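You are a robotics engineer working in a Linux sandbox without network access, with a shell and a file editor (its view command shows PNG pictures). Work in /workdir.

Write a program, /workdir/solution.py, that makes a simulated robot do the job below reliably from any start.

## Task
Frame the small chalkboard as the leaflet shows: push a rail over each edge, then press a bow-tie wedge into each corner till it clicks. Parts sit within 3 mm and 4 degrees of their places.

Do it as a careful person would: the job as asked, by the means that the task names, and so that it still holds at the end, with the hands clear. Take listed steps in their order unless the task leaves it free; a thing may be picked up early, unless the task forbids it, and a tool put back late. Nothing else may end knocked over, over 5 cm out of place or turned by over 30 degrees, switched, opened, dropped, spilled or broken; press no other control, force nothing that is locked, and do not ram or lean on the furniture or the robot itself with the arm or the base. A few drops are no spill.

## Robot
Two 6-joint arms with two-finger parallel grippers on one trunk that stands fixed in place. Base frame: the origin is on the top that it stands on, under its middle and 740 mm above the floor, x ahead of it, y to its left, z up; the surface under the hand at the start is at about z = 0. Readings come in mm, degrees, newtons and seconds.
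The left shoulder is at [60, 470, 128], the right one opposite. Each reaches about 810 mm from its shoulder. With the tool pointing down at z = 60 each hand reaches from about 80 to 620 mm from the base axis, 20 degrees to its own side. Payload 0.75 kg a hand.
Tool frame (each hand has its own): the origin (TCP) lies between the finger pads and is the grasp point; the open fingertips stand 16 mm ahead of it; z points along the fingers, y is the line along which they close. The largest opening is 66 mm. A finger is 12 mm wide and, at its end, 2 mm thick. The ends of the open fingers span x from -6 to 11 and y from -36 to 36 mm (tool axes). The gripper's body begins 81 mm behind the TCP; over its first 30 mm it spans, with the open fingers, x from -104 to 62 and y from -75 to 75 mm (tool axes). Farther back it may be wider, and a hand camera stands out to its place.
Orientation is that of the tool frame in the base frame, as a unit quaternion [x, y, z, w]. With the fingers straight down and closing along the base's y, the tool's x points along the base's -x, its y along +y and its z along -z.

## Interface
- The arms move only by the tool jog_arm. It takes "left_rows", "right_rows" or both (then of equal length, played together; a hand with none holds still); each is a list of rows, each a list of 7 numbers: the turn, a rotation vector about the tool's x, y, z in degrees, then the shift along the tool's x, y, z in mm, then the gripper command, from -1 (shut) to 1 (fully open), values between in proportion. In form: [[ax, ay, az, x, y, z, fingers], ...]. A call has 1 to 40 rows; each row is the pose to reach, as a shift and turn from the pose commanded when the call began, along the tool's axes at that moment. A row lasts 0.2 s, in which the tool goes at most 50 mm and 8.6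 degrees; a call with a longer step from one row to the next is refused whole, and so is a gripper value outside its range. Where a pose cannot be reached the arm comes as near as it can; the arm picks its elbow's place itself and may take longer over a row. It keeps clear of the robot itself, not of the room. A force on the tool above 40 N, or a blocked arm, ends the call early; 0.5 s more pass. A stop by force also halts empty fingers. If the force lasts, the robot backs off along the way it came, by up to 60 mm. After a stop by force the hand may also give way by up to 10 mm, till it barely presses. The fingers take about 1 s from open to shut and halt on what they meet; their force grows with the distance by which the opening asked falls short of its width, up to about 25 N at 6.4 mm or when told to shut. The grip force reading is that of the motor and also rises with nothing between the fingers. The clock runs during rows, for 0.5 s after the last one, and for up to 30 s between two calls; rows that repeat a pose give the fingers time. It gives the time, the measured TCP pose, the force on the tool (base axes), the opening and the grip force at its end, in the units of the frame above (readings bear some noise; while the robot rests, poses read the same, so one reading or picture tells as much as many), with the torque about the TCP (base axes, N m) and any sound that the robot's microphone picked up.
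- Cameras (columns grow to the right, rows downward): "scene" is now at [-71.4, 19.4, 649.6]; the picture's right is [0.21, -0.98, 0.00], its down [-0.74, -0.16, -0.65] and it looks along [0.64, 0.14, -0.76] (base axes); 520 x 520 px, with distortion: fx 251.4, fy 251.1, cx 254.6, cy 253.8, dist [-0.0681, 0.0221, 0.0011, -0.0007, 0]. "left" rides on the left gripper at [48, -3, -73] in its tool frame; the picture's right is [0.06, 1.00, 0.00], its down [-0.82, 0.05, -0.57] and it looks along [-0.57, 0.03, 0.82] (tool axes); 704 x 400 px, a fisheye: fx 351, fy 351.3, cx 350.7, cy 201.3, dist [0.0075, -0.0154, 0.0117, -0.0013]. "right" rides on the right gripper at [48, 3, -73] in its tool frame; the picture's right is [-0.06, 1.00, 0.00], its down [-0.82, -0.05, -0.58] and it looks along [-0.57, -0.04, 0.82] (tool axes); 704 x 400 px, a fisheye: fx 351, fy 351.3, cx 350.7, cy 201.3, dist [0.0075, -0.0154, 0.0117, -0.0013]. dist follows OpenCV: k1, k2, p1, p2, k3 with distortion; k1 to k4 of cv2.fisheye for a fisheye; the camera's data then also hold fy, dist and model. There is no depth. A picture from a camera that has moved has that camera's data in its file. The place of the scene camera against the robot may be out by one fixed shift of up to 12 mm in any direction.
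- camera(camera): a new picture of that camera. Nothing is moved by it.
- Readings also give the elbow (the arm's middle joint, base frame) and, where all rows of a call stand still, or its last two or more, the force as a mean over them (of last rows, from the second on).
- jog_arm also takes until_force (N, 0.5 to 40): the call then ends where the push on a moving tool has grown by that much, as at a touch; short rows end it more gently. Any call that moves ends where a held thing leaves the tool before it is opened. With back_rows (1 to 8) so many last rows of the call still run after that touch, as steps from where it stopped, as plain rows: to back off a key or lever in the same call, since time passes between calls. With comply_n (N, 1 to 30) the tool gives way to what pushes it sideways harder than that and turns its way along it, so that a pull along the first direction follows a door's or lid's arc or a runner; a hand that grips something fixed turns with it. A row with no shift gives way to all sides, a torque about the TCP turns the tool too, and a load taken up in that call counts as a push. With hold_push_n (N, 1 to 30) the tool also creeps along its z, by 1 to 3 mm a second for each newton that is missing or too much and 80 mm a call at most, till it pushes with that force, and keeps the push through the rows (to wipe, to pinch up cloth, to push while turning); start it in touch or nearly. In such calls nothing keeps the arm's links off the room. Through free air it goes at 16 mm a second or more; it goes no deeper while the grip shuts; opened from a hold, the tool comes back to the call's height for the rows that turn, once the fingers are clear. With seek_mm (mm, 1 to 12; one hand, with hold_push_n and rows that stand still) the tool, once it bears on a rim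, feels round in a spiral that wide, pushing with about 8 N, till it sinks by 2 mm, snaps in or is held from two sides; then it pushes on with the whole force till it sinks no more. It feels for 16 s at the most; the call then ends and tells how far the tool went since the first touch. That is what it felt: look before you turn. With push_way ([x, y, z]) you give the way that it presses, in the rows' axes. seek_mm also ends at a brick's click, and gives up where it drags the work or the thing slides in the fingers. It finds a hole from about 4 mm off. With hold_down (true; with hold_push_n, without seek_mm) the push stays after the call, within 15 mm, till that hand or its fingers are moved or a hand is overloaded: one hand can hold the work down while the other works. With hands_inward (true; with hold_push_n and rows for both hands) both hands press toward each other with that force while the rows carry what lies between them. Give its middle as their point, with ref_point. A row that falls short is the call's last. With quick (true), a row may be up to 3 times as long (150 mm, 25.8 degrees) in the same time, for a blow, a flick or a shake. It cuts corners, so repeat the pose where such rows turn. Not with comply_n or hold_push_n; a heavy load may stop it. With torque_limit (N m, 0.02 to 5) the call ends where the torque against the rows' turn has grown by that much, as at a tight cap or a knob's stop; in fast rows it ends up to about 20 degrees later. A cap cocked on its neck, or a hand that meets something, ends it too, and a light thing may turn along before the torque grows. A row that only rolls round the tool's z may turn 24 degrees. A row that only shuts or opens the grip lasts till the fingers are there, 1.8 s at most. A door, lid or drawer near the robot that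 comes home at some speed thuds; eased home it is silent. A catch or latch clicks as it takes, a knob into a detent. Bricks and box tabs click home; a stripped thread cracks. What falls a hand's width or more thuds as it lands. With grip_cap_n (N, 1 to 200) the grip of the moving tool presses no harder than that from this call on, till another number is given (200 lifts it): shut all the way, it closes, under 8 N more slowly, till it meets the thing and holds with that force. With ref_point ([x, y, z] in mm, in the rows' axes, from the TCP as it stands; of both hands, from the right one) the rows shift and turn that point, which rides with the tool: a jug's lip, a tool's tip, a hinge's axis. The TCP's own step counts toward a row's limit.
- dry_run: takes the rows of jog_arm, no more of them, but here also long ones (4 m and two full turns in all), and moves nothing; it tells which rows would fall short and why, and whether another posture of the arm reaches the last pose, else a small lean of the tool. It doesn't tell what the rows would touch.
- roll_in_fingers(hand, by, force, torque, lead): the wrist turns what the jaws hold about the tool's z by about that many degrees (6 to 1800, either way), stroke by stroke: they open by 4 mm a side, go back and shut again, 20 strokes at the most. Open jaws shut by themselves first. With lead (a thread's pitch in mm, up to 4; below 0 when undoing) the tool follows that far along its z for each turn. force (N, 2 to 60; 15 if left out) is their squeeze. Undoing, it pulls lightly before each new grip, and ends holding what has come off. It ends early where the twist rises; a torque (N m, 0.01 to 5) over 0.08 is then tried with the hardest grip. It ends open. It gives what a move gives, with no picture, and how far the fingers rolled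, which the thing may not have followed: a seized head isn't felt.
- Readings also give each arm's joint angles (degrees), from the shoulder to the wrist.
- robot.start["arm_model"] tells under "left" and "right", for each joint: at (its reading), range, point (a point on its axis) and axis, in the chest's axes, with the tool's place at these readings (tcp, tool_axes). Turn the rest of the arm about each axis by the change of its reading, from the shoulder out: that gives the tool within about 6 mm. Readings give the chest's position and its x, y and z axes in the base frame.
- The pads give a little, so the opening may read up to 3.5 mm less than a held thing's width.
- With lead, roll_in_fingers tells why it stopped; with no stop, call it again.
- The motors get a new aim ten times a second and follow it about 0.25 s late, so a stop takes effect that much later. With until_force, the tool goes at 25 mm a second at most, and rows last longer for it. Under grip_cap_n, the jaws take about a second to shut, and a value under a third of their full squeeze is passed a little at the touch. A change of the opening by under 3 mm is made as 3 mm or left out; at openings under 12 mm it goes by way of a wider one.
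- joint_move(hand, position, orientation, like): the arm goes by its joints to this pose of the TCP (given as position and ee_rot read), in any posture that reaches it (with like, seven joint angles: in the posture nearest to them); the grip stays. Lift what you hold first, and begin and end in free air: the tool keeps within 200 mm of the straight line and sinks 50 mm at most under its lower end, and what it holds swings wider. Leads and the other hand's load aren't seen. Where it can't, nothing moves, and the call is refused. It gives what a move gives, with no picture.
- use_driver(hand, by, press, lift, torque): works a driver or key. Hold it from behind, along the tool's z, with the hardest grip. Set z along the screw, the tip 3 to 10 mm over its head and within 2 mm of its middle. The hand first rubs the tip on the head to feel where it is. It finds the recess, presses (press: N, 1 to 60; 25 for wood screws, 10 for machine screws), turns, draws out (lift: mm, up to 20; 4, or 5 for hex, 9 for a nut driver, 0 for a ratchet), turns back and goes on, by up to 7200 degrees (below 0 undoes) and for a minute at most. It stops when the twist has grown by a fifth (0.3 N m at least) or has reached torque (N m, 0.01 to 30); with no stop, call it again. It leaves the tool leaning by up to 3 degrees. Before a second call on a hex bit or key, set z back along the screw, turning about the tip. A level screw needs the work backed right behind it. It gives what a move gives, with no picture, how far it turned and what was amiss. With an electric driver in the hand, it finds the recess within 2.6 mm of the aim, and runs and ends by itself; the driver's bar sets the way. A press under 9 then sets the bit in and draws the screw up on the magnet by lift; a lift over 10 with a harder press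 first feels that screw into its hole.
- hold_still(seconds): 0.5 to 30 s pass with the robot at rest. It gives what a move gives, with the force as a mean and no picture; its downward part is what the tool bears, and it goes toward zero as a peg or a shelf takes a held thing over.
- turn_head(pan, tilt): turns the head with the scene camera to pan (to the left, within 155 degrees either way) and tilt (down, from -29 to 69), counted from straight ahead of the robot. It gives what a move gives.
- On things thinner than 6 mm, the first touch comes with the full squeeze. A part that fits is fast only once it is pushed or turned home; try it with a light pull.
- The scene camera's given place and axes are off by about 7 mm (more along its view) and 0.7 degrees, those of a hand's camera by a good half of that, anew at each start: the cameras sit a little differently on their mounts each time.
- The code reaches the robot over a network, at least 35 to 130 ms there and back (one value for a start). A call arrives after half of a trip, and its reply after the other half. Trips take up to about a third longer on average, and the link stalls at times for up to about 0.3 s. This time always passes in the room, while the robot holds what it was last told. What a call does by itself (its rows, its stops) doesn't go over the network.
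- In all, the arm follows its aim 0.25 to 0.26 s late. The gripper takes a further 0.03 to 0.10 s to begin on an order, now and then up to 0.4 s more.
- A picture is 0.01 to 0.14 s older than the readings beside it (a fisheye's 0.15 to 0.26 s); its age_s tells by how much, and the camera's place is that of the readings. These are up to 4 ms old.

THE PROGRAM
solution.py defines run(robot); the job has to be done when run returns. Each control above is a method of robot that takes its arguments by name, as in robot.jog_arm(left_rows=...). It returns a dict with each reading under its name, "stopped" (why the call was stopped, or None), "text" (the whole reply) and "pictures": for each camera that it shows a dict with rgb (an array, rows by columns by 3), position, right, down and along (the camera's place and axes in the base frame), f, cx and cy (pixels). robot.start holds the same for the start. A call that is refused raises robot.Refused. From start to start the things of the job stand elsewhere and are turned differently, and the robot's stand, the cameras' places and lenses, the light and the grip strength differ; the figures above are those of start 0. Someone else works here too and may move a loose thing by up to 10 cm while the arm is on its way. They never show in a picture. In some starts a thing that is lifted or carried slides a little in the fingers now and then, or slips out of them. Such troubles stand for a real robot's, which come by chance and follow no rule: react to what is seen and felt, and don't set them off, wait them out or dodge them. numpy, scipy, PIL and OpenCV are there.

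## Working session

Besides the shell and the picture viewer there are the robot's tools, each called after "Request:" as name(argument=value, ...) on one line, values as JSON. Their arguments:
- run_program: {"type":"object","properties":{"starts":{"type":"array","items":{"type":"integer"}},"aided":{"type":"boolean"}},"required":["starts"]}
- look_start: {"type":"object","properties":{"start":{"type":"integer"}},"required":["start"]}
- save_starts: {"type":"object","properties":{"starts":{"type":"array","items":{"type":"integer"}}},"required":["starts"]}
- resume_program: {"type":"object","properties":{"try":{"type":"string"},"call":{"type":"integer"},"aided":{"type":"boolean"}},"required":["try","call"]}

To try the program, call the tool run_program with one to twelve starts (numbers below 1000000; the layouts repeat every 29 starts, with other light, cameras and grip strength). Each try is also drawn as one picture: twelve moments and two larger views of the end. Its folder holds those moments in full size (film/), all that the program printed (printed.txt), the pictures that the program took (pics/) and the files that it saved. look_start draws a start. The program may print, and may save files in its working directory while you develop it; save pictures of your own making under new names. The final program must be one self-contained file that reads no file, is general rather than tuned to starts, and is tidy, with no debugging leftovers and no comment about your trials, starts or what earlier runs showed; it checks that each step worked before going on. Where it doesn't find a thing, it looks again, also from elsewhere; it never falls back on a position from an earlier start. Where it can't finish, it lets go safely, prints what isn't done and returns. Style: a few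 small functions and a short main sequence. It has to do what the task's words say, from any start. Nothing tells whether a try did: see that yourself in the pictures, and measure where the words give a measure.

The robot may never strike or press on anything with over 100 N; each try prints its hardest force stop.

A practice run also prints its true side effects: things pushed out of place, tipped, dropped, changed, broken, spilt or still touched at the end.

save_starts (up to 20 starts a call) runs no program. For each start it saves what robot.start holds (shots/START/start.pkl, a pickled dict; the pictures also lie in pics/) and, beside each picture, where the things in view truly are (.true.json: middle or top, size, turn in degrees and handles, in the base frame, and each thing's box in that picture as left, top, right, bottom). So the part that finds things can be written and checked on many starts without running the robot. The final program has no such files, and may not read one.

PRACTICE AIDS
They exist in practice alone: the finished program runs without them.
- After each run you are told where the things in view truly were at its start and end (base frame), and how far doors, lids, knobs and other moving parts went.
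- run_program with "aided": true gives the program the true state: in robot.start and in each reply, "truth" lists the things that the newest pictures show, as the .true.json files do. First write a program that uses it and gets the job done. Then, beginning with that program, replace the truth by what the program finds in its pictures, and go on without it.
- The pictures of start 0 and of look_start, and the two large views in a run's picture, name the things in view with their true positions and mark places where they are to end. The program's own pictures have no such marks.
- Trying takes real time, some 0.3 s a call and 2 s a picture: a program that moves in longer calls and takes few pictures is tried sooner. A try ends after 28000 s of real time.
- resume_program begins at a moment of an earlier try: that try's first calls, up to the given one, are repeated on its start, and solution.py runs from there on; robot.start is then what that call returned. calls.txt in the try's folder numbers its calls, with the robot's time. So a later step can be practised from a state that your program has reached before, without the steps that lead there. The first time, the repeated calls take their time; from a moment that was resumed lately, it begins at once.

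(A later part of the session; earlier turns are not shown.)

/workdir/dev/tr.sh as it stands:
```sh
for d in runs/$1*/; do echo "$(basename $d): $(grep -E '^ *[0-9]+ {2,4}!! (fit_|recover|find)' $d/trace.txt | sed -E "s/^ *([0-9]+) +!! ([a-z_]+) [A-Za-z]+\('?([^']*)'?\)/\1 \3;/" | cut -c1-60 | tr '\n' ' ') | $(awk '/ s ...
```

Request:
run_program(starts=[148,149,150,151,152,153,154,155,156,157,158,143])

```text
start 148: the program ran to its end; ended at 2372 s after 1336 calls; force stops 0; side effects: none; picture: runs/083_start148/film.png
truly, at the start (base frame, mm): grooved frame rail middle [323.0, 427.0, 11.0], turned 176.0 degrees; grooved frame rail middle [277.0, -23.0, 11.0], turned -13.0 degrees; grooved frame rail middle [409.0, -160.0, 11.0], turned 161.0 degrees; grooved frame rail middle [210.0, 320.0, 11.0], turned -175.0 degrees; bow-tie wedge middle [202.0, 545.0, 7.0], turned -5.0 degrees; bow-tie wedge middle [325.0, 490.0, 7.0], turned 12.0 degrees; bow-tie wedge middle [190.0, 126.0, 7.0], turned 161.0 degrees; bow-tie wedge middle [415.0, 60.0, 7.0], turned 48.0 degrees; slotted oak stand middle [315.0, -485.0, 64.0], turned -90.0 degrees; pumpkin leaflet middle [569.0, -485.0, 133.0], turned -90.0 degrees; pumpkin rib middle [380.0, -299.0, 67.0], turned 90.0 degrees; pumpkin rib middle [315.0, -299.0, 67.0], turned 90.0 degrees; pumpkin rib middle [250.0, -299.0, 67.0], turned 90.0 degrees; frame leaflet middle [559.0, 192.0, 133.0], turned -89.0 degrees; small lettered chalkboard middle [310.0, 175.0, 8.0], turned -90.0 degrees; lantern roof middle [235.0, 722.0, 34.0], turned -88.0 degrees
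truly, at the end (base frame, mm): grooved frame rail middle [308.0, 269.0, 11.0], turned -179.0 degrees; grooved frame rail middle [402.0, 178.0, 11.0], turned 91.0 degrees; grooved frame rail middle [311.0, 85.0, 11.0], turned 1.0 degrees; grooved frame rail middle [217.0, 176.0, 11.0], turned -89.0 degrees; bow-tie wedge middle [401.0, 88.0, 20.0], turned -179.0 degrees; bow-tie wedge middle [221.0, 86.0, 20.0], turned -89.0 degrees; bow-tie wedge middle [398.0, 268.0, 20.0], turned 91.0 degrees; bow-tie wedge middle [218.0, 266.0, 20.0], turned -179.0 degrees; pumpkin rib middle [250.0, -299.0, 67.0], turned 90.0 degrees; pumpkin rib middle [315.0, -299.0, 67.0], turned 90.0 degrees; pumpkin rib middle [380.0, -299.0, 67.0], turned 90.0 degrees; slotted oak stand middle [315.0, -485.0, 64.0], turned -90.0 degrees; lantern roof middle [235.0, 722.0, 34.0], turned -88.0 degrees; pumpkin leaflet middle [569.0, -485.0, 133.0], turned -90.0 degrees; small lettered chalkboard middle [310.0, 176.0, 8.0], turned -89.0 degrees; grooved corner post middle [260.0, 850.0, 70.0], turned 0.0 degrees
The chalkboard is framed.
cpu 56.44084851 calls 1336 pics 139

start 149: the program ran to its end; ended at 1528 s after 838 calls; force stops 0; side effects: none; picture: runs/083_start149/film.png
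truly, at the start (base frame, mm): grooved frame rail middle [431.0, 413.0, 11.0], turned 163.0 degrees; grooved frame rail middle [362.0, -36.0, 11.0], turned -9.0 degrees; grooved frame rail middle [372.0, -115.0, 11.0], turned -5.0 degrees; grooved frame rail middle [346.0, 277.0, 11.0], turned -164.0 degrees; bow-tie wedge middle [278.0, 420.0, 7.0], turned 173.0 degrees; bow-tie wedge middle [336.0, 510.0, 7.0], turned 1.0 degrees; bow-tie wedge middle [399.0, -222.0, 7.0], turned 59.0 degrees; bow-tie wedge middle [174.0, -145.0, 7.0], turned 5.0 degrees; small lettered chalkboard middle [360.0, 125.0, 8.0], turned -90.0 degrees; frame leaflet middle [600.0, 25.0, 133.0], turned -89.0 degrees; pumpkin rib middle [300.0, -349.0, 67.0], turned 90.0 degrees; pumpkin rib middle [365.0, -349.0, 67.0], turned 90.0 degrees; pumpkin rib middle [430.0, -349.0, 67.0], turned 90.0 degrees; lantern roof middle [285.0, 672.0, 34.0], turned -88.0 degrees; mug middle [635.0, 685.0, 48.0], turned 60.0 degrees
truly, at the end (base frame, mm): grooved frame rail middle [360.0, 215.0, 11.0], turned -180.0 degrees; grooved frame rail middle [362.0, 31.0, 11.0], turned 0.0 degrees; grooved frame rail middle [453.0, 123.0, 11.0], turned 90.0 degrees; grooved frame rail middle [269.0, 122.0, 11.0], turned -89.0 degrees; bow-tie wedge middle [272.0, 32.0, 20.0], turned 91.0 degrees; bow-tie wedge middle [452.0, 33.0, 20.0], turned 0.0 degrees; bow-tie wedge middle [270.0, 213.0, 20.0], turned -180.0 degrees; bow-tie wedge middle [451.0, 213.0, 20.0], turned 90.0 degrees; pumpkin rib middle [300.0, -349.0, 67.0], turned 90.0 degrees; pumpkin rib middle [365.0, -349.0, 67.0], turned 90.0 degrees; pumpkin rib middle [430.0, -349.0, 67.0], turned 90.0 degrees; slotted oak stand middle [365.0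, -535.0, 64.0], turned -90.0 degrees; lantern roof middle [285.0, 672.0, 34.0], turned -88.0 degrees; carrying ring middle [150.0, 730.0, 24.0], turned -60.0 degrees; grooved corner post middle [310.0, 800.0, 70.0], turned 0.0 degrees; grooved corner post middle [380.0, 800.0, 70.0], turned 90.0 degrees
The chalkboard is framed.
cpu 40.357798496 calls 838 pics 107

start 150: the program ran to its end; ended at 1768 s after 993 calls; force stops 0; side effects: none; picture: runs/083_start150/film.png
truly, at the start (base frame, mm): grooved frame rail middle [284.0, 459.0, 11.0], turned -162.0 degrees; grooved frame rail middle [221.0, 10.0, 11.0], turned 160.0 degrees; grooved frame rail middle [325.0, -97.0, 11.0], turned -1.0 degrees; grooved frame rail middle [341.0, 347.0, 11.0], turned -9.0 degrees; bow-tie wedge middle [368.0, 586.0, 7.0], turned -20.0 degrees; bow-tie wedge middle [511.0, 538.0, 7.0], turned 156.0 degrees; bow-tie wedge middle [256.0, -181.0, 7.0], turned 47.0 degrees; bow-tie wedge middle [532.0, -134.0, 7.0], turned -122.0 degrees; small lettered chalkboard middle [360.0, 175.0, 8.0], turned -90.0 degrees; pumpkin rib middle [300.0, -299.0, 67.0], turned 90.0 degrees; pumpkin rib middle [365.0, -299.0, 67.0], turned 90.0 degrees; pumpkin rib middle [430.0, -299.0, 67.0], turned 90.0 degrees; lantern roof middle [285.0, 722.0, 34.0], turned -88.0 degrees; frame leaflet middle [599.0, 245.0, 133.0], turned -95.0 degrees; grooved corner post middle [310.0, 850.0, 70.0], turned 0.0 degrees; grooved corner post middle [380.0, 850.0, 70.0], turned 90.0 degrees
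truly, at the end (base frame, mm): grooved frame rail middle [360.0, 266.0, 11.0], turned -179.0 degrees; grooved frame rail middle [362.0, 82.0, 11.0], turned 1.0 degrees; grooved frame rail middle [269.0, 173.0, 11.0], turned -89.0 degrees; grooved frame rail middle [453.0, 175.0, 11.0], turned 91.0 degrees; bow-tie wedge middle [272.0, 83.0, 20.0], turned -89.0 degrees; bow-tie wedge middle [452.0, 85.0, 20.0], turned 1.0 degrees; bow-tie wedge middle [270.0, 263.0, 20.0], turned -179.0 degrees; bow-tie wedge middle [450.0, 265.0, 20.0], turned -90.0 degrees; pumpkin rib middle [300.0, -299.0, 67.0], turned 90.0 degrees; pumpkin rib middle [365.0, -299.0, 67.0], turned 90.0 degrees; pumpkin rib middle [430.0, -299.0, 67.0], turned 90.0 degrees; slotted oak stand middle [365.0, -485.0, 64.0], turned -90.0 degrees; lantern roof middle [285.0, 722.0, 34.0], turned -88.0 degrees; carrying ring middle [150.0, 780.0, 24.0], turned -60.0 degrees; small lettered chalkboard middle [361.0, 174.0, 8.0], turned -89.0 degrees; pumpkin leaflet middle [619.0, -485.0, 133.0], turned -90.0 degrees
The chalkboard is framed.
cpu 45.462973061 calls 993 pics 126

start 151: the program ran to its end; ended at 1510 s after 835 calls; force stops 0; side effects: none; picture: runs/083_start151/film.png
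truly, at the start (base frame, mm): grooved frame rail middle [363.0, 394.0, 11.0], turned -15.0 degrees; grooved frame rail middle [259.0, -80.0, 11.0], turned 168.0 degrees; grooved frame rail middle [207.0, -194.0, 11.0], turned 14.0 degrees; grooved frame rail middle [206.0, 300.0, 11.0], turned 0.0 degrees; bow-tie wedge middle [405.0, 510.0, 7.0], turned 38.0 degrees; bow-tie wedge middle [349.0, 265.0, 7.0], turned 173.0 degrees; bow-tie wedge middle [486.0, -160.0, 7.0], turned 76.0 degrees; bow-tie wedge middle [352.0, -3.0, 7.0], turned 0.0 degrees; pumpkin leaflet middle [519.0, -535.0, 133.0], turned -90.0 degrees; pumpkin rib middle [330.0, -349.0, 67.0], turned 90.0 degrees; pumpkin rib middle [265.0, -349.0, 67.0], turned 90.0 degrees; slotted oak stand middle [265.0, -535.0, 64.0], turned -90.0 degrees; pumpkin rib middle [200.0, -349.0, 67.0], turned 90.0 degrees; small lettered chalkboard middle [260.0, 125.0, 8.0], turned -90.0 degrees; frame leaflet middle [504.0, 115.0, 133.0], turned -89.0 degrees
truly, at the end (base frame, mm): grooved frame rail middle [262.0, 217.0, 11.0], turned 180.0 degrees; grooved frame rail middle [262.0, 33.0, 11.0], turned 0.0 degrees; grooved frame rail middle [170.0, 125.0, 11.0], turned -90.0 degrees; grooved frame rail middle [354.0, 125.0, 11.0], turned 90.0 degrees; bow-tie wedge middle [172.0, 35.0, 20.0], turned -90.0 degrees; bow-tie wedge middle [352.0, 35.0, 20.0], turned 180.0 degrees; bow-tie wedge middle [172.0, 216.0, 20.0], turned -180.0 degrees; bow-tie wedge middle [352.0, 215.0, 20.0], turned -90.0 degrees; pumpkin rib middle [265.0, -349.0, 67.0], turned 90.0 degrees; pumpkin rib middle [200.0, -349.0, 67.0], turned 90.0 degrees; pumpkin rib middle [330.0, -349.0, 67.0], turned 90.0 degrees; slotted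 oak stand middle [265.0, -535.0, 64.0], turned -90.0 degrees; lantern roof middle [185.0, 672.0, 34.0], turned -88.0 degrees; pumpkin leaflet middle [519.0, -535.0, 133.0], turned -90.0 degrees; grooved corner post middle [210.0, 800.0, 70.0], turned 0.0 degrees; grooved corner post middle [280.0, 800.0, 70.0], turned 90.0 degrees
The chalkboard is framed.
cpu 51.011515961 calls 835 pics 124

start 152: the program ran to its end; ended at 1359 s after 737 calls; force stops 0; side effects: none; picture: runs/083_start152/film.png
truly, at the start (base frame, mm): grooved frame rail middle [371.0, 390.0, 11.0], turned -172.0 degrees; grooved frame rail middle [488.0, 62.0, 11.0], turned -89.0 degrees; grooved frame rail middle [388.0, -133.0, 11.0], turned 5.0 degrees; grooved frame rail middle [150.0, 181.0, 11.0], turned 163.0 degrees; bow-tie wedge middle [251.0, 501.0, 7.0], turned 103.0 degrees; bow-tie wedge middle [528.0, 386.0, 7.0], turned -70.0 degrees; bow-tie wedge middle [256.0, -196.0, 7.0], turned 103.0 degrees; bow-tie wedge middle [300.0, -38.0, 7.0], turned -145.0 degrees; small lettered chalkboard middle [360.0, 125.0, 8.0], turned -90.0 degrees; frame leaflet middle [619.0, 125.0, 133.0], turned -90.0 degrees; pumpkin rib middle [300.0, -349.0, 67.0], turned 90.0 degrees; pumpkin rib middle [365.0, -349.0, 67.0], turned 90.0 degrees; pumpkin rib middle [430.0, -349.0, 67.0], turned 90.0 degrees; lantern roof middle [285.0, 672.0, 34.0], turned -88.0 degrees
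truly, at the end (base frame, mm): grooved frame rail middle [361.0, 218.0, 11.0], turned -180.0 degrees; grooved frame rail middle [362.0, 34.0, 11.0], turned 0.0 degrees; grooved frame rail middle [454.0, 126.0, 11.0], turned 90.0 degrees; grooved frame rail middle [270.0, 126.0, 11.0], turned -90.0 degrees; bow-tie wedge middle [272.0, 36.0, 20.0], turned -90.0 degrees; bow-tie wedge middle [452.0, 36.0, 20.0], turned 0.0 degrees; bow-tie wedge middle [271.0, 216.0, 20.0], turned -180.0 degrees; bow-tie wedge middle [451.0, 216.0, 20.0], turned -90.0 degrees; pumpkin rib middle [300.0, -349.0, 67.0], turned 90.0 degrees; pumpkin rib middle [365.0, -349.0, 67.0], turned 90.0 degrees; pumpkin rib middle [430.0, -349.0, 67.0], turned 90.0 degrees; slotted oak stand middle [365.0, -535.0, 64.0], turned -90.0 degrees; lantern roof middle [285.0, 672.0, 34.0], turned -88.0 degrees; carrying ring middle [150.0, 730.0, 24.0], turned -60.0 degrees; grooved corner post middle [310.0, 800.0, 70.0], turned 0.0 degrees; grooved corner post middle [380.0, 800.0, 70.0], turned 90.0 degrees
The chalkboard is framed.
cpu 39.556697617 calls 737 pics 108

start 153: the program ran to its end; ended at 1941 s after 1027 calls; force stops 0; side effects: none; picture: runs/083_start153/film.png
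truly, at the start (base frame, mm): grooved frame rail middle [437.0, 385.0, 11.0], turned -180.0 degrees; grooved frame rail middle [343.0, -78.0, 11.0], turned 2.0 degrees; grooved frame rail middle [296.0, -190.0, 11.0], turned 29.0 degrees; grooved frame rail middle [367.0, 329.0, 11.0], turned -179.0 degrees; bow-tie wedge middle [222.0, 124.0, 7.0], turned 5.0 degrees; bow-tie wedge middle [458.0, 264.0, 7.0], turned 75.0 degrees; bow-tie wedge middle [486.0, -216.0, 7.0], turned -161.0 degrees; bow-tie wedge middle [163.0, 49.0, 7.0], turned 40.0 degrees; small lettered chalkboard middle [360.0, 125.0, 8.0], turned -90.0 degrees; pumpkin rib middle [300.0, -349.0, 67.0], turned 90.0 degrees; pumpkin rib middle [365.0, -349.0, 67.0], turned 90.0 degrees; pumpkin rib middle [430.0, -349.0, 67.0], turned 90.0 degrees; frame leaflet middle [611.0, 131.0, 133.0], turned -91.0 degrees
truly, at the end (base frame, mm): grooved frame rail middle [362.0, 216.0, 11.0], turned 180.0 degrees; grooved frame rail middle [360.0, 31.0, 11.0], turned 0.0 degrees; grooved frame rail middle [269.0, 124.0, 11.0], turned -91.0 degrees; grooved frame rail middle [454.0, 123.0, 11.0], turned 90.0 degrees; bow-tie wedge middle [452.0, 213.0, 20.0], turned 89.0 degrees; bow-tie wedge middle [450.0, 32.0, 20.0], turned -1.0 degrees; bow-tie wedge middle [272.0, 214.0, 20.0], turned 179.0 degrees; bow-tie wedge middle [270.0, 34.0, 20.0], turned -91.0 degrees; pumpkin rib middle [300.0, -349.0, 67.0], turned 90.0 degrees; pumpkin rib middle [365.0, -349.0, 67.0], turned 90.0 degrees; pumpkin rib middle [430.0, -349.0, 67.0], turned 90.0 degrees; slotted oak stand middle [365.0, -535.0, 64.0], turned -90.0 degrees; lantern roof middle [285.0, 672.0, 34.0], turned -88.0 degrees; carrying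 ring middle [150.0, 730.0, 24.0], turned -60.0 degrees; grooved corner post middle [310.0, 800.0, 70.0], turned 0.0 degrees; grooved corner post middle [380.0, 800.0, 70.0], turned 90.0 degrees
The chalkboard is framed.
cpu 47.970903169 calls 1027 pics 128

start 154: the program ran to its end; ended at 1209 s after 699 calls; force stops 0; side effects: none; picture: runs/083_start154/film.png
truly, at the start (base frame, mm): grooved frame rail middle [303.0, 445.0, 11.0], turned -52.0 degrees; grooved frame rail middle [256.0, -61.0, 11.0], turned -3.0 degrees; grooved frame rail middle [205.0, -130.0, 11.0], turned 1.0 degrees; grooved frame rail middle [260.0, 310.0, 11.0], turned 180.0 degrees; bow-tie wedge middle [317.0, 242.0, 7.0], turned -80.0 degrees; bow-tie wedge middle [111.0, 162.0, 7.0], turned -146.0 degrees; bow-tie wedge middle [145.0, 78.0, 7.0], turned -76.0 degrees; bow-tie wedge middle [319.0, -231.0, 7.0], turned 175.0 degrees; pumpkin leaflet middle [519.0, -535.0, 133.0], turned -90.0 degrees; pumpkin rib middle [330.0, -349.0, 67.0], turned 90.0 degrees; pumpkin rib middle [265.0, -349.0, 67.0], turned 90.0 degrees; slotted oak stand middle [265.0, -535.0, 64.0], turned -90.0 degrees; pumpkin rib middle [200.0, -349.0, 67.0], turned 90.0 degrees; small lettered chalkboard middle [260.0, 125.0, 8.0], turned -90.0 degrees; frame leaflet middle [490.0, 81.0, 133.0], turned -89.0 degrees
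truly, at the end (base frame, mm): grooved frame rail middle [261.0, 221.0, 11.0], turned -179.0 degrees; grooved frame rail middle [262.0, 37.0, 11.0], turned 1.0 degrees; grooved frame rail middle [170.0, 128.0, 11.0], turned -90.0 degrees; grooved frame rail middle [354.0, 130.0, 11.0], turned 90.0 degrees; bow-tie wedge middle [352.0, 40.0, 20.0], turned -179.0 degrees; bow-tie wedge middle [172.0, 38.0, 20.0], turned 90.0 degrees; bow-tie wedge middle [351.0, 220.0, 20.0], turned 90.0 degrees; bow-tie wedge middle [171.0, 218.0, 20.0], turned 0.0 degrees; pumpkin rib middle [265.0, -349.0, 67.0], turned 90.0 degrees; pumpkin rib middle [200.0, -349.0, 67.0], turned 90.0 degrees; pumpkin rib middle [330.0, -349.0, 67.0], turned 90.0 degrees; slotted oak stand middle [265.0, -535.0, 64.0], turned -90.0 degrees; lantern roof middle [185.0, 672.0, 34.0], turned -88.0 degrees; pumpkin leaflet middle [519.0, -535.0, 133.0], turned -90.0 degrees; grooved corner post middle [280.0, 800.0, 70.0], turned 90.0 degrees; grooved corner post middle [210.0, 800.0, 70.0], turned 0.0 degrees
The chalkboard is framed.
cpu 38.383260226 calls 699 pics 106

start 155: the program ran to its end; ended at 1338 s after 750 calls; force stops 0; side effects: none; picture: runs/083_start155/film.png
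truly, at the start (base frame, mm): grooved frame rail middle [349.0, 372.0, 11.0], turned 179.0 degrees; grooved frame rail middle [318.0, -7.0, 11.0], turned 8.0 degrees; grooved frame rail middle [267.0, -128.0, 11.0], turned 21.0 degrees; grooved frame rail middle [291.0, 273.0, 11.0], turned 176.0 degrees; bow-tie wedge middle [310.0, 448.0, 7.0], turned 104.0 degrees; bow-tie wedge middle [549.0, 482.0, 7.0], turned 7.0 degrees; bow-tie wedge middle [468.0, -190.0, 7.0], turned 50.0 degrees; bow-tie wedge middle [277.0, -222.0, 7.0], turned 29.0 degrees; small lettered chalkboard middle [360.0, 125.0, 8.0], turned -90.0 degrees; frame leaflet middle [619.0, 125.0, 133.0], turned -90.0 degrees; pumpkin rib middle [300.0, -349.0, 67.0], turned 90.0 degrees; pumpkin rib middle [365.0, -349.0, 67.0], turned 90.0 degrees; pumpkin rib middle [430.0, -349.0, 67.0], turned 90.0 degrees
truly, at the end (base frame, mm): grooved frame rail middle [361.0, 217.0, 11.0], turned 180.0 degrees; grooved frame rail middle [269.0, 125.0, 11.0], turned -90.0 degrees; grooved frame rail middle [361.0, 32.0, 11.0], turned 0.0 degrees; grooved frame rail middle [453.0, 124.0, 11.0], turned 90.0 degrees; bow-tie wedge middle [271.0, 35.0, 20.0], turned -90.0 degrees; bow-tie wedge middle [451.0, 34.0, 20.0], turned 180.0 degrees; bow-tie wedge middle [451.0, 214.0, 20.0], turned 90.0 degrees; bow-tie wedge middle [271.0, 215.0, 20.0], turned 180.0 degrees; pumpkin rib middle [300.0, -349.0, 67.0], turned 90.0 degrees; pumpkin rib middle [365.0, -349.0, 67.0], turned 90.0 degrees; pumpkin rib middle [430.0, -349.0, 67.0], turned 90.0 degrees; slotted oak stand middle [365.0, -535.0, 64.0], turned -90.0 degrees; lantern roof middle [285.0, 672.0, 34.0], turned -88.0 degrees; carrying ring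 middle [150.0, 730.0, 24.0], turned -60.0 degrees; grooved corner post middle [310.0, 800.0, 70.0], turned 0.0 degrees; grooved corner post middle [380.0, 800.0, 70.0], turned 90.0 degrees
The chalkboard is framed.
cpu 39.829300146 calls 750 pics 116

start 156: the program ran to its end; ended at 2324 s after 1229 calls; force stops 0; side effects: none; picture: runs/083_start156/film.png
truly, at the start (base frame, mm): grooved frame rail middle [280.0, 339.0, 11.0], turned -173.0 degrees; grooved frame rail middle [303.0, -33.0, 11.0], turned 163.0 degrees; grooved frame rail middle [359.0, -126.0, 11.0], turned -1.0 degrees; grooved frame rail middle [267.0, 268.0, 11.0], turned 1.0 degrees; bow-tie wedge middle [293.0, 425.0, 7.0], turned -18.0 degrees; bow-tie wedge middle [221.0, 422.0, 7.0], turned -142.0 degrees; bow-tie wedge middle [134.0, -201.0, 7.0], turned 55.0 degrees; bow-tie wedge middle [420.0, -200.0, 7.0], turned -12.0 degrees; small lettered chalkboard middle [360.0, 125.0, 8.0], turned -90.0 degrees; frame leaflet middle [594.0, 114.0, 133.0], turned -87.0 degrees; pumpkin rib middle [300.0, -349.0, 67.0], turned 90.0 degrees; pumpkin rib middle [365.0, -349.0, 67.0], turned 90.0 degrees; pumpkin rib middle [430.0, -349.0, 67.0], turned 90.0 degrees
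truly, at the end (base frame, mm): grooved frame rail middle [364.0, 218.0, 11.0], turned 179.0 degrees; grooved frame rail middle [455.0, 124.0, 11.0], turned 89.0 degrees; grooved frame rail middle [270.0, 127.0, 11.0], turned -91.0 degrees; grooved frame rail middle [361.0, 33.0, 11.0], turned -1.0 degrees; bow-tie wedge middle [271.0, 37.0, 20.0], turned -91.0 degrees; bow-tie wedge middle [451.0, 34.0, 20.0], turned -1.0 degrees; bow-tie wedge middle [274.0, 217.0, 20.0], turned 179.0 degrees; bow-tie wedge middle [454.0, 214.0, 20.0], turned 89.0 degrees; pumpkin rib middle [300.0, -349.0, 67.0], turned 90.0 degrees; pumpkin rib middle [365.0, -349.0, 67.0], turned 90.0 degrees; pumpkin rib middle [430.0, -349.0, 67.0], turned 90.0 degrees; slotted oak stand middle [365.0, -535.0, 64.0], turned -90.0 degrees; lantern roof middle [285.0, 672.0, 34.0], turned -88.0 degrees; carrying ring middle [150.0, 730.0, 24.0], turned -60.0 degrees; grooved corner post middle [310.0, 800.0, 70.0], turned 0.0 degrees; grooved corner post middle [380.0, 800.0, 70.0], turned 90.0 degrees
The chalkboard is framed.
cpu 72.03937945 calls 1229 pics 171

start 157: the program ran to its end; ended at 1181 s after 656 calls; force stops 0; side effects: none; picture: runs/083_start157/film.png
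truly, at the start (base frame, mm): grooved frame rail middle [331.0, 423.0, 11.0], turned 174.0 degrees; grooved frame rail middle [309.0, -3.0, 11.0], turned 3.0 degrees; grooved frame rail middle [428.0, -98.0, 11.0], turned -11.0 degrees; grooved frame rail middle [142.0, 240.0, 11.0], turned -148.0 degrees; bow-tie wedge middle [279.0, 495.0, 7.0], turned 14.0 degrees; bow-tie wedge middle [525.0, 480.0, 7.0], turned 123.0 degrees; bow-tie wedge middle [508.0, -205.0, 7.0], turned 7.0 degrees; bow-tie wedge middle [343.0, -247.0, 7.0], turned -158.0 degrees; small lettered chalkboard middle [360.0, 125.0, 8.0], turned -90.0 degrees; frame leaflet middle [609.0, 181.0, 133.0], turned -94.0 degrees; pumpkin rib middle [300.0, -349.0, 67.0], turned 90.0 degrees; pumpkin rib middle [365.0, -349.0, 67.0], turned 90.0 degrees; lantern roof middle [285.0, 672.0, 34.0], turned -88.0 degrees; pumpkin rib middle [430.0, -349.0, 67.0], turned 90.0 degrees; mug middle [635.0, 685.0, 48.0], turned 60.0 degrees; grooved corner post middle [380.0, 800.0, 70.0], turned 90.0 degrees
truly, at the end (base frame, mm): grooved frame rail middle [361.0, 216.0, 11.0], turned 180.0 degrees; grooved frame rail middle [268.0, 125.0, 11.0], turned -90.0 degrees; grooved frame rail middle [360.0, 31.0, 11.0], turned 0.0 degrees; grooved frame rail middle [453.0, 123.0, 11.0], turned 90.0 degrees; bow-tie wedge middle [270.0, 35.0, 20.0], turned -91.0 degrees; bow-tie wedge middle [450.0, 33.0, 20.0], turned 179.0 degrees; bow-tie wedge middle [451.0, 213.0, 20.0], turned 90.0 degrees; bow-tie wedge middle [271.0, 214.0, 20.0], turned 0.0 degrees; pumpkin rib middle [300.0, -349.0, 67.0], turned 90.0 degrees; pumpkin rib middle [365.0, -349.0, 67.0], turned 90.0 degrees; pumpkin rib middle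 [430.0, -349.0, 67.0], turned 90.0 degrees; slotted oak stand middle [365.0, -535.0, 64.0], turned -90.0 degrees; lantern roof middle [285.0, 672.0, 34.0], turned -88.0 degrees; carrying ring middle [150.0, 730.0, 24.0], turned -60.0 degrees; grooved corner post middle [310.0, 800.0, 70.0], turned 0.0 degrees; grooved corner post middle [380.0, 800.0, 70.0], turned 90.0 degrees
The chalkboard is framed.
cpu 34.377577294 calls 656 pics 91

start 158: the program ran to its end; ended at 1176 s after 699 calls; force stops 0; side effects: none; picture: runs/083_start158/film.png
truly, at the start (base frame, mm): grooved frame rail middle [313.0, 392.0, 11.0], turned -167.0 degrees; grooved frame rail middle [315.0, -24.0, 11.0], turned 161.0 degrees; grooved frame rail middle [446.0, -115.0, 11.0], turned -1.0 degrees; grooved frame rail middle [249.0, 302.0, 11.0], turned 175.0 degrees; bow-tie wedge middle [182.0, 140.0, 7.0], turned 0.0 degrees; bow-tie wedge middle [483.0, 462.0, 7.0], turned -104.0 degrees; bow-tie wedge middle [287.0, -139.0, 7.0], turned 161.0 degrees; bow-tie wedge middle [380.0, -205.0, 7.0], turned 177.0 degrees; small lettered chalkboard middle [360.0, 125.0, 8.0], turned -90.0 degrees; pumpkin rib middle [365.0, -349.0, 67.0], turned 90.0 degrees; pumpkin rib middle [300.0, -349.0, 67.0], turned 90.0 degrees; pumpkin rib middle [430.0, -349.0, 67.0], turned 90.0 degrees; frame leaflet middle [586.0, 185.0, 133.0], turned -90.0 degrees
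truly, at the end (base frame, mm): grooved frame rail middle [361.0, 219.0, 11.0], turned 179.0 degrees; grooved frame rail middle [268.0, 128.0, 11.0], turned -90.0 degrees; grooved frame rail middle [360.0, 35.0, 11.0], turned -1.0 degrees; grooved frame rail middle [452.0, 126.0, 11.0], turned 90.0 degrees; bow-tie wedge middle [450.0, 36.0, 20.0], turned 179.0 degrees; bow-tie wedge middle [270.0, 38.0, 20.0], turned 89.0 degrees; bow-tie wedge middle [451.0, 216.0, 20.0], turned -90.0 degrees; bow-tie wedge middle [271.0, 218.0, 20.0], turned -1.0 degrees; pumpkin rib middle [300.0, -349.0, 67.0], turned 90.0 degrees; pumpkin rib middle [365.0, -349.0, 67.0], turned 90.0 degrees; pumpkin rib middle [430.0, -349.0, 67.0], turned 90.0 degrees; slotted oak stand middle [365.0, -535.0, 64.0], turned -90.0 degrees; lantern roof middle [285.0, 672.0, 34.0], turned -88.0 degrees; carrying ring middle [150.0, 730.0, 24.0], turned -60.0 degrees; grooved corner post middle [310.0, 800.0, 70.0], turned 0.0 degrees; grooved corner post middle [380.0, 800.0, 70.0], turned 90.0 degrees
The chalkboard is framed.
cpu 34.994346632 calls 699 pics 93

start 143: the program ran to its end; ended at 1784 s after 996 calls; force stops 0; side effects: none; picture: runs/083_start143/film.png
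truly, at the start (base frame, mm): grooved frame rail middle [313.0, 454.0, 11.0], turned 170.0 degrees; grooved frame rail middle [225.0, -17.0, 11.0], turned 10.0 degrees; grooved frame rail middle [425.0, -160.0, 11.0], turned 4.0 degrees; grooved frame rail middle [370.0, 354.0, 11.0], turned -173.0 degrees; bow-tie wedge middle [395.0, 529.0, 7.0], turned -3.0 degrees; bow-tie wedge middle [349.0, 272.0, 7.0], turned -153.0 degrees; bow-tie wedge middle [568.0, -222.0, 7.0], turned 13.0 degrees; bow-tie wedge middle [405.0, -45.0, 7.0], turned 141.0 degrees; small lettered chalkboard middle [360.0, 125.0, 8.0], turned -90.0 degrees; frame leaflet middle [616.0, 110.0, 133.0], turned -91.0 degrees; pumpkin rib middle [365.0, -349.0, 67.0], turned 90.0 degrees; pumpkin rib middle [300.0, -349.0, 67.0], turned 90.0 degrees; pumpkin rib middle [430.0, -349.0, 67.0], turned 90.0 degrees; lantern roof middle [285.0, 672.0, 34.0], turned -88.0 degrees; mug middle [635.0, 685.0, 48.0], turned 60.0 degrees
truly, at the end (base frame, mm): grooved frame rail middle [364.0, 216.0, 11.0], turned -179.0 degrees; grooved frame rail middle [275.0, 122.0, 11.0], turned -88.0 degrees; grooved frame rail middle [370.0, 32.0, 11.0], turned 1.0 degrees; grooved frame rail middle [459.0, 126.0, 11.0], turned 92.0 degrees; bow-tie wedge middle [279.0, 32.0, 20.0], turned -88.0 degrees; bow-tie wedge middle [460.0, 36.0, 20.0], turned 1.0 degrees; bow-tie wedge middle [274.0, 212.0, 20.0], turned -178.0 degrees; bow-tie wedge middle [454.0, 216.0, 20.0], turned -89.0 degrees; pumpkin rib middle [300.0, -349.0, 67.0], turned 90.0 degrees; pumpkin rib middle [365.0, -349.0, 67.0], turned 90.0 degrees; pumpkin rib middle [430.0, -349.0, 67.0], turned 90.0 degrees; slotted oak stand middle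 [365.0, -535.0, 64.0], turned -90.0 degrees; lantern roof middle [285.0, 672.0, 34.0], turned -88.0 degrees; carrying ring middle [150.0, 730.0, 24.0], turned -60.0 degrees; grooved corner post middle [310.0, 800.0, 70.0], turned 0.0 degrees; grooved corner post middle [380.0, 800.0, 70.0], turned 90.0 degrees
The chalkboard is framed.
cpu 42.011721721 calls 996 pics 119
```

```bash
cd /workdir; rm -rf dev/src_083; cp -r src dev/src_083; bash dev/tr.sh 083
```

```text
083_start143: 733 the rails do not meet in a corner;  |  [-1.8] 2.0* [2.2] 5.0* [1.8] 4.4* [1.1] -2.0 -4.4 -2.6 [1.7] -0.0 -1.7 -0.5 0.3 2.7*
083_start148: 144 the fingers met something beside a part; 833 a wedge does not go into its socket; 1078 a wedge did not click; 1204 a part slipped out of the fingers;  |  [-0.1] 4.7* [0.9] 4.8* [1.3] 1.7* [0.8] 0.7 0.7 -2.1 0.5 -2.0 -0.8 -2.2 [0.7] 0.7 0.6 -10.2 [-3.5] [0.1] 1.6 [-0.2] 0.6 [-0.4] [0.1] 2.9*
083_start149: 473 a part slipped out of the fingers;  |  [-3.9] [0.0] -0.3 5.5* [-0.8] 0.3 [0.3] [0.5] 5.2* [0.0] 5.1* [-0.4] 4.0*
083_start150: 457 a wedge does not go into its socket; 520 the rails do not meet in a corner;  |  [-0.0] -1.2 -1.1 -1.3 -1.2 -1.3 -1.4 -1.2 [-2.9] [-1.3] 6.7* [-0.4] 4.3* [0.9] 1.8* [0.2] 1.6*
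083_start151: 212 a part is not where it was;  |  [-1.0] 5.2* [1.6] 1.5* [2.3] 2.8* [-0.4] 1.2*
083_start152: 397 the rails do not meet in a corner;  |  [-0.4] 3.9* [0.3] -1.2 [0.2] 4.2* [0.6] 2.0* [0.0] 4.3*
083_start153: 70 a part is not where it was; 809 the rails do not meet in a corner;  |  [0.8] 3.9* [-0.5] -0.8 4.1* [-1.4] 3.4* [-0.4] -1.1 -1.4 -0.9 [-0.3] -0.7 -1.6 0.1 3.6*
083_start154:  |  [-0.5] 2.9* [1.0] 3.9* [1.1] 4.9* [-0.1] 3.7*
083_start155: 407 the fingers missed a part;  |  [0.4] 4.8* [0.4] 3.3* [-0.2] 5.0* [-0.3] 4.5*
083_start156: 57 a part slipped out of the fingers; 615 a part slipped out of the fingers; 812 the rails do not meet in a corner; 1123 a part is not where it was; 1141 a part is not where it was; 1159 a part is not where it was; 1176 a part is not where it was; 1193 a part is not where it was;  |  [-0.4] 6.4* [-1.6] [0.2] 5.3* [0.0] -0.5 [0.4] -1.1 -1.9 -0.9 -1.8 [0.3] -0.7 2.9* [0.1] 3.0*
083_start157:  |  [2.4] 2.3* [1.8] 4.0* [-0.6] 3.4* [0.5] 2.9*
083_start158:  |  [0.5] 4.1* [0.5] 5.5* [0.1] 4.6* [-0.3] -4.8 [-0.6] 5.1*
```

```bash
cd /workdir; ls; ls src dev | head -100; wc -l src/*; ls runs | tail -30
```

```text
__pycache__
build.sh
dev
pics
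runs
shots
solution.py
src
start0
dev:
base.py
cal5.pkl
cal5b.pkl
ctl0.py
e1.py
e10.py
e11.py
e12.py
e13.py
e14.py
e15.py
e2.py
e3.py
e4.py
e5.py
e6.py
e7.py
e8.py
e9.py
final_077.py
fit0.py
glare.pkl
go.py
go1.py
go2.py
go3.py
h.pkl
head.pkl
hooks.py
k1.py
kin0.py
kin1.py
l3.png
l5.png
l9.png
lay.py
lay2.py
lay3.py
lib.py
lint.py
locates.pkl
low.py
m1.png
m2.png
mid.py
mksnap.sh
mkwedgeset.py
mont.py
pv.py
q.py
reachmap.py
s.sh
sc0.png
sc12.png
sc24.png
shares.py
sinks.pkl
snap.py
src_035
src_038
src_039
src_048
src_055
src_059
src_064
src_067
src_068
src_074
src_076
src_083
studs.pkl
sub.py
sum.py
t1.py
t10.py
t100.py
t101.py
t102.py
t103.py
t104.py
t11.py
t12.py
t13.py
t14.py
t15.py
t16.py
t17.py
t18.py
t19.py
t2.py
t20.py
t21.py
t22.py
t23.py
t24.py
t25.py
t26.py
t27.py
t28.py
  104 src/a_geometry.py
   86 src/b_shapes.py
  189 src/c_pictures.py
  191 src/d_world.py
  277 src/e_arm.py
  158 src/f_finding.py
  248 src/g_handling.py
  159 src/h_fallen.py
  202 src/i_job.py
   45 src/j_main.py
 1659 total
077_start138
077_start139
077_start140
077_start141
077_start142
077_start143
077_start144
077_start145
077_start146
077_start147
078_start143
079_start143
082_start122
082_start124
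082_start131
082_start135
082_start141
082_start143
083_start143
083_start148
083_start149
083_start150
083_start151
083_start152
083_start153
083_start154
083_start155
083_start156
083_start157
083_start158
```

```bash
cd /workdir; cat src/i_job.py src/j_main.py
```

```text
# ---------------------------------------------------------------- the job

EDGES = (270, 0, 90, 180)
HEAD_VIEWS = [(0, 55), (25, 55), (-25, 55), (0, 42)]
STANDOFF = 14
OVER_BOARD = 7.5
RAIL_TOP, SOCKET_FLOOR, WEDGE_TOP, CHAMFER = 22, 13, 27, 1.4
ASIDES = (0, 0, 0.8, -0.8, 1.6, -1.6)


def steer(world, rail, along, goal):
    """Grips a rail above the board's level, that far from its middle, and slides it to the pose goal()."""
    arm = use(world.left)
    hold = best_hold(arm, RAIL, rail.pose, [along, 0, OVER_BOARD])
    rail.put(rail.pose, 1.5)
    go_over(arm, rail, hold)
    grasp(arm, *tool_pose(rail.pose, hold, 0), WIDTH[RAIL])
    load, beyond = Load(arm, rail, rz(rail.pose[2]), on_mat(rail.pose)), [-2, 1, 4]
    for _ in range(6):
        world.allow_shift(0.4)
        rail.put(load.pose(), 0.7)
        seen = arm.measure(arm.picture(), 6, rail)
        load = Load(arm, rail, rz(rail.pose[2]), on_mat(rail.pose))
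        if not seen or misfit(rail, goal()) < 0.7:
            break
        if misfit(rail, goal()) < 4.5:
            arm.nudge(load.t, wrap(goal() - rail.pose))
        elif beyond:
            arm.move(tool_pose(shifted(goal(), 0, beyond.pop(0)), load.hold(), -0.5), step=2, until_force=20)
            # Gripping anew takes the arm's weight off the rail.
            arm.ease()
            arm.open_to(OPENING[RAIL])
            clasp(arm, WIDTH[RAIL])
    rail.put(load.pose(), 0.7)
    world.allow_shift(0.5)
    arm.ease()
    arm.open_to(OPENING[RAIL])
    lift(arm)
    look(arm, rail)


def lay_rail(world, edge):
    """Lays a rail before an edge of the board, unless one is there already."""
    survey(world)
    if edge in world.rails:
        return world.rails[edge]
    place = world.home(edge, STANDOFF)
    in_the_way = [part for part in world.loose() if covered(part.points(), RAIL, place, 18).any()]
    rail = min(world.loose(RAIL), key=lambda part: (part not in in_the_way, part.pose[1]))
    for part in in_the_way:
        if part is not rail:
            fetch(world, part, [], 0, [])
    arm, _ = fetch(world, rail, [place], 0, [world.left, world.right])
    world.allow_shift(1)
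    arm.measure(carry(arm, place, 0), 10)
    set_down(arm, *tool_pose(world.home(edge, STANDOFF), arm.load.hold(), 0))
    look(arm, rail)
    return rail


def fit_rail(world, edge):
    if edge not in world.rails:
        world.rails[edge] = lay_rail(world, edge)
    steer(world, world.rails[edge], 0, lambda: world.home(edge))
    if misfit(world.rails[edge], world.home(edge)) > 3:
        raise Trouble('a rail did not go over its edge')


def trued(world, corner):
    """The poses in which the two rails of a corner would meet. A rail that has a wedge can only pivot."""
    nominal = shifted(world.home(corner), 90, 2)
    offs = np.array([relative(pocket, nominal)[:2] for pocket in world.pockets(corner)])
    wedged = [(corner + side) % 360 in world.wedges for side in (-90, 90)]
    target = [offs[k, k] if wedged[k] else min(offs[:, k], key=abs) for k in (0, 1)]
    (_, y), (x, _) = target - offs
    one, other = world.meeting(corner)
    moved = rz(nominal[2]) @ [*target, 0]
    return (shifted(one.pose, 0, y / 2, np.degrees(y / 180)) if wedged[0] else world.home(corner) + moved,
            shifted(other.pose, 0, -x / 2, np.degrees(x / 180)) if wedged[1] else world.home(corner + 90) + moved)


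def mismatch(world, corner):
    """How badly the two halves of a socket fit each other; a wedge goes in easily up to 1."""
    gap, step, _ = relative(*world.pockets(corner))
    return max(abs(gap) / 1.8, abs(step) / 0.95)


def close_corner(world, corner):
    """Looks at a socket from close by, and moves its rails till the halves meet."""
    arm, rails = use(world.left), world.meeting(corner)
    for _ in range(4):
        socket = world.socket(corner)
        arm.travel(*hover(*tool_pose(socket, best_hold(arm, WEDGE, socket, RAIL_TOP * UP), 0)))
        arm.open_to(OPENING[WEDGE])
        seen = arm.measure_socket(arm.picture(), corner)
        world.centre_board()
        if seen and mismatch(world, corner) < 1:
            return
        if seen:
            k = np.argmax([misfit(rail, goal) for rail, goal in zip(rails, trued(world, corner))])
            steer(world, rails[k], -58 if k else 58, lambda: trued(world, corner)[k])
        else:
            for rail in rails:
                go_over(arm, rail, best_hold(arm, RAIL, rail.pose, OVER_BOARD * UP))


def sink(arm, point, target, stirs):
    """Lowers a point of the hand gently through a target till it bears; tells how far below that it got."""
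    def below():
        return target[2] - arm.place(point)[2]

    arm.line_up(point, target, 0.35 if stirs else 1.5)
    for _ in arm.bow(0.2, 34):
        if stirs and below() < -6.5:
            arm.line_up(point, target, 0.45)
        if stirs and arm.force[2] > 5 and -2.5 < below() < 2:
            arm.stir()
            stirs -= 1
        if below() > 4 or arm.force[2] > (10 if stirs and below() < 2 else 6):
            break
    arm.poise()
    return below()


def sight_socket(arm, corner, goal):
    """Looks at a socket past the wedge in the hand; gives the wedge's pose in it."""
    if not arm.measure_socket(carry(arm, goal, RAIL_TOP), corner) or mismatch(arm.world, corner) > 2:
        raise Trouble('the rails do not meet in a corner')
    socket = arm.world.socket(corner)
    return shifted(socket, 0, 0, 180 * (abs(wrap(goal[2] - socket[2])) > 90))


def lower(arm, pose, rim, stirs):
    """Lowers the wedge in the hand at a pose; gives the height at which its underside comes to rest."""
    arm.reach(*tool_pose(pose, arm.load.hold(), rim + 10), within=3)
    return rim - CHAMFER - sink(arm, arm.load.t, on_mat(pose, rim - CHAMFER), stirs)


def insert(arm, corner, goal):
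    """Sets the wedge in the hand into a socket. Each time it sits anew in the fingers, it first feels for the rim."""
    load, aims, seat = arm.load, arm.world.aims, np.inf
    for _ in range(8):
        goal = sight_socket(arm, corner, goal)
        if norm(load.t - seat) > 1.3:
            seat, rim = load.t, lower(arm, shifted(goal, 5, 0), RAIL_TOP, 0)
        else:
            aim = shifted(goal, 0, ASIDES[aims[corner] % len(ASIDES)])
            aims[corner] += 1
            # The camera looks at a slant, so a socket that lies lower than it seems is also farther off.
            sight = arm.place(load.t) - arm.camera()[0]
            aim[:2] += (RAIL_TOP - rim) * sight[:2] / norm(sight)
            if lower(arm, aim, rim, 4) < rim - CHAMFER - 0.9:
                return release(arm, SOCKET_FLOOR)
        load.rocking = 4
        lift(arm)
    raise Trouble('a wedge does not go into its socket')


def press(world, corner):
    """Presses a wedge down with a fingertip on each half, harder and harder; tells whether it has clicked."""
    arm, wedge = use(world.left), world.wedges[corner]
    hold = best_hold(arm, WEDGE, wedge.pose, wedge.z * UP)
    go_over(arm, wedge, hold)
    socket, R = world.socket(corner), tool_pose(wedge.pose, hold, 0)[1]
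    # Under load the fingertips creep away from the shoulder.
    top = on_mat(socket, WEDGE_TOP) - 0.7 * rz(facing(arm, socket))[:, 0]
    lowest = TIP - [np.clip(30 * R[2, 0], -5, 5), 0, 0]
    arm.open_to(13)
    arm.reach(top + 9 * UP - R @ lowest, R, within=3)
    arm.line_up(lowest, top, 0.8)
    for _ in arm.bow(0.3, 40):
        proud = arm.place(lowest)[2] - WEDGE_TOP
        if 8 < arm.force[2] < 20 and proud > 0.7:
            arm.stir()
        jammed, slid_off = arm.force[2] > 20 and proud > 3, proud < -5
        if world.clicks >= len(world.wedges) or jammed or slid_off:
            break
    arm.ease()
    lift(arm)
    world.allow_shift(1)
    wedge.put(wedge.pose, 1)
    return world.clicks >= len(world.wedges)


def fit_wedge(world, corner):
    for edge in EDGES:
        wedged = edge in world.wedges or (edge - 90) % 360 in world.wedges
        if edge not in world.rails or not wedged and misfit(world.rails[edge], world.home(edge)) > 7:
            fit_rail(world, edge)
    if corner not in world.wedges:
        close_corner(world, corner)
        survey(world)
        socket = world.socket(corner)
        wedge = min(world.loose(WEDGE), key=lambda part: norm(part.pose[:2] - [330, 330]))
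        arm, goal = fetch(world, wedge, [socket, socket + [0, 0, 180]], RAIL_TOP - 6, [world.left])
        insert(arm, corner, goal)
        world.wedges[corner] = wedge
    if not (press(world, corner) or press(world, corner)):
        world.stray = world.wedges[corner]
        raise Trouble('a wedge did not click')


def let_go(arm):
    """Puts back what the hand still holds and takes the hand away."""
    if arm.load:
        with contextlib.suppress(Trouble):
            if arm.holding:
                lift(arm)
                p, R = arm.load.taken_at
                p = p + (arm.load.origin - R @ arm.load.t - p) * UP
                arm.travel(*hover(p, R))
                set_down(arm, p, R)
    if arm.load:
        arm.load.part.put(arm.load.pose(), 5)
        arm.load = None
    if arm.width < 40:
        arm.open_to(arm.width + 5)
    arm.park()


def attempt(world, step, *arguments):
    """Does a step; after trouble it lets go, finds what went astray and begins the step again."""
    for tries_left in range(11, -1, -1):
        try:
            if world.stray:
                recover(world)
            return step(world, *arguments)
        except (Trouble, world.robot.Refused):
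            let_go(world.right)
            let_go(world.left)
            if not tries_left:
                raise


def run(robot):
    world = World(robot)
    steps = [('find the board', find_board)]
    steps += [(f'push on rail {k + 1}', fit_rail, edge) for k, edge in enumerate(EDGES)]
    steps += [(f'press in wedge {k + 1}', fit_wedge, corner) for k, corner in enumerate(EDGES)]
    try:
        while steps:
            attempt(world, *steps[0][1:])
            steps.pop(0)
        world.left.park()
        print('The chalkboard is framed.')
    except (Trouble, robot.Refused) as trouble:
        print(f'Gave up: {trouble}. Not done: ' + ', '.join(step[0] for step in steps))
```

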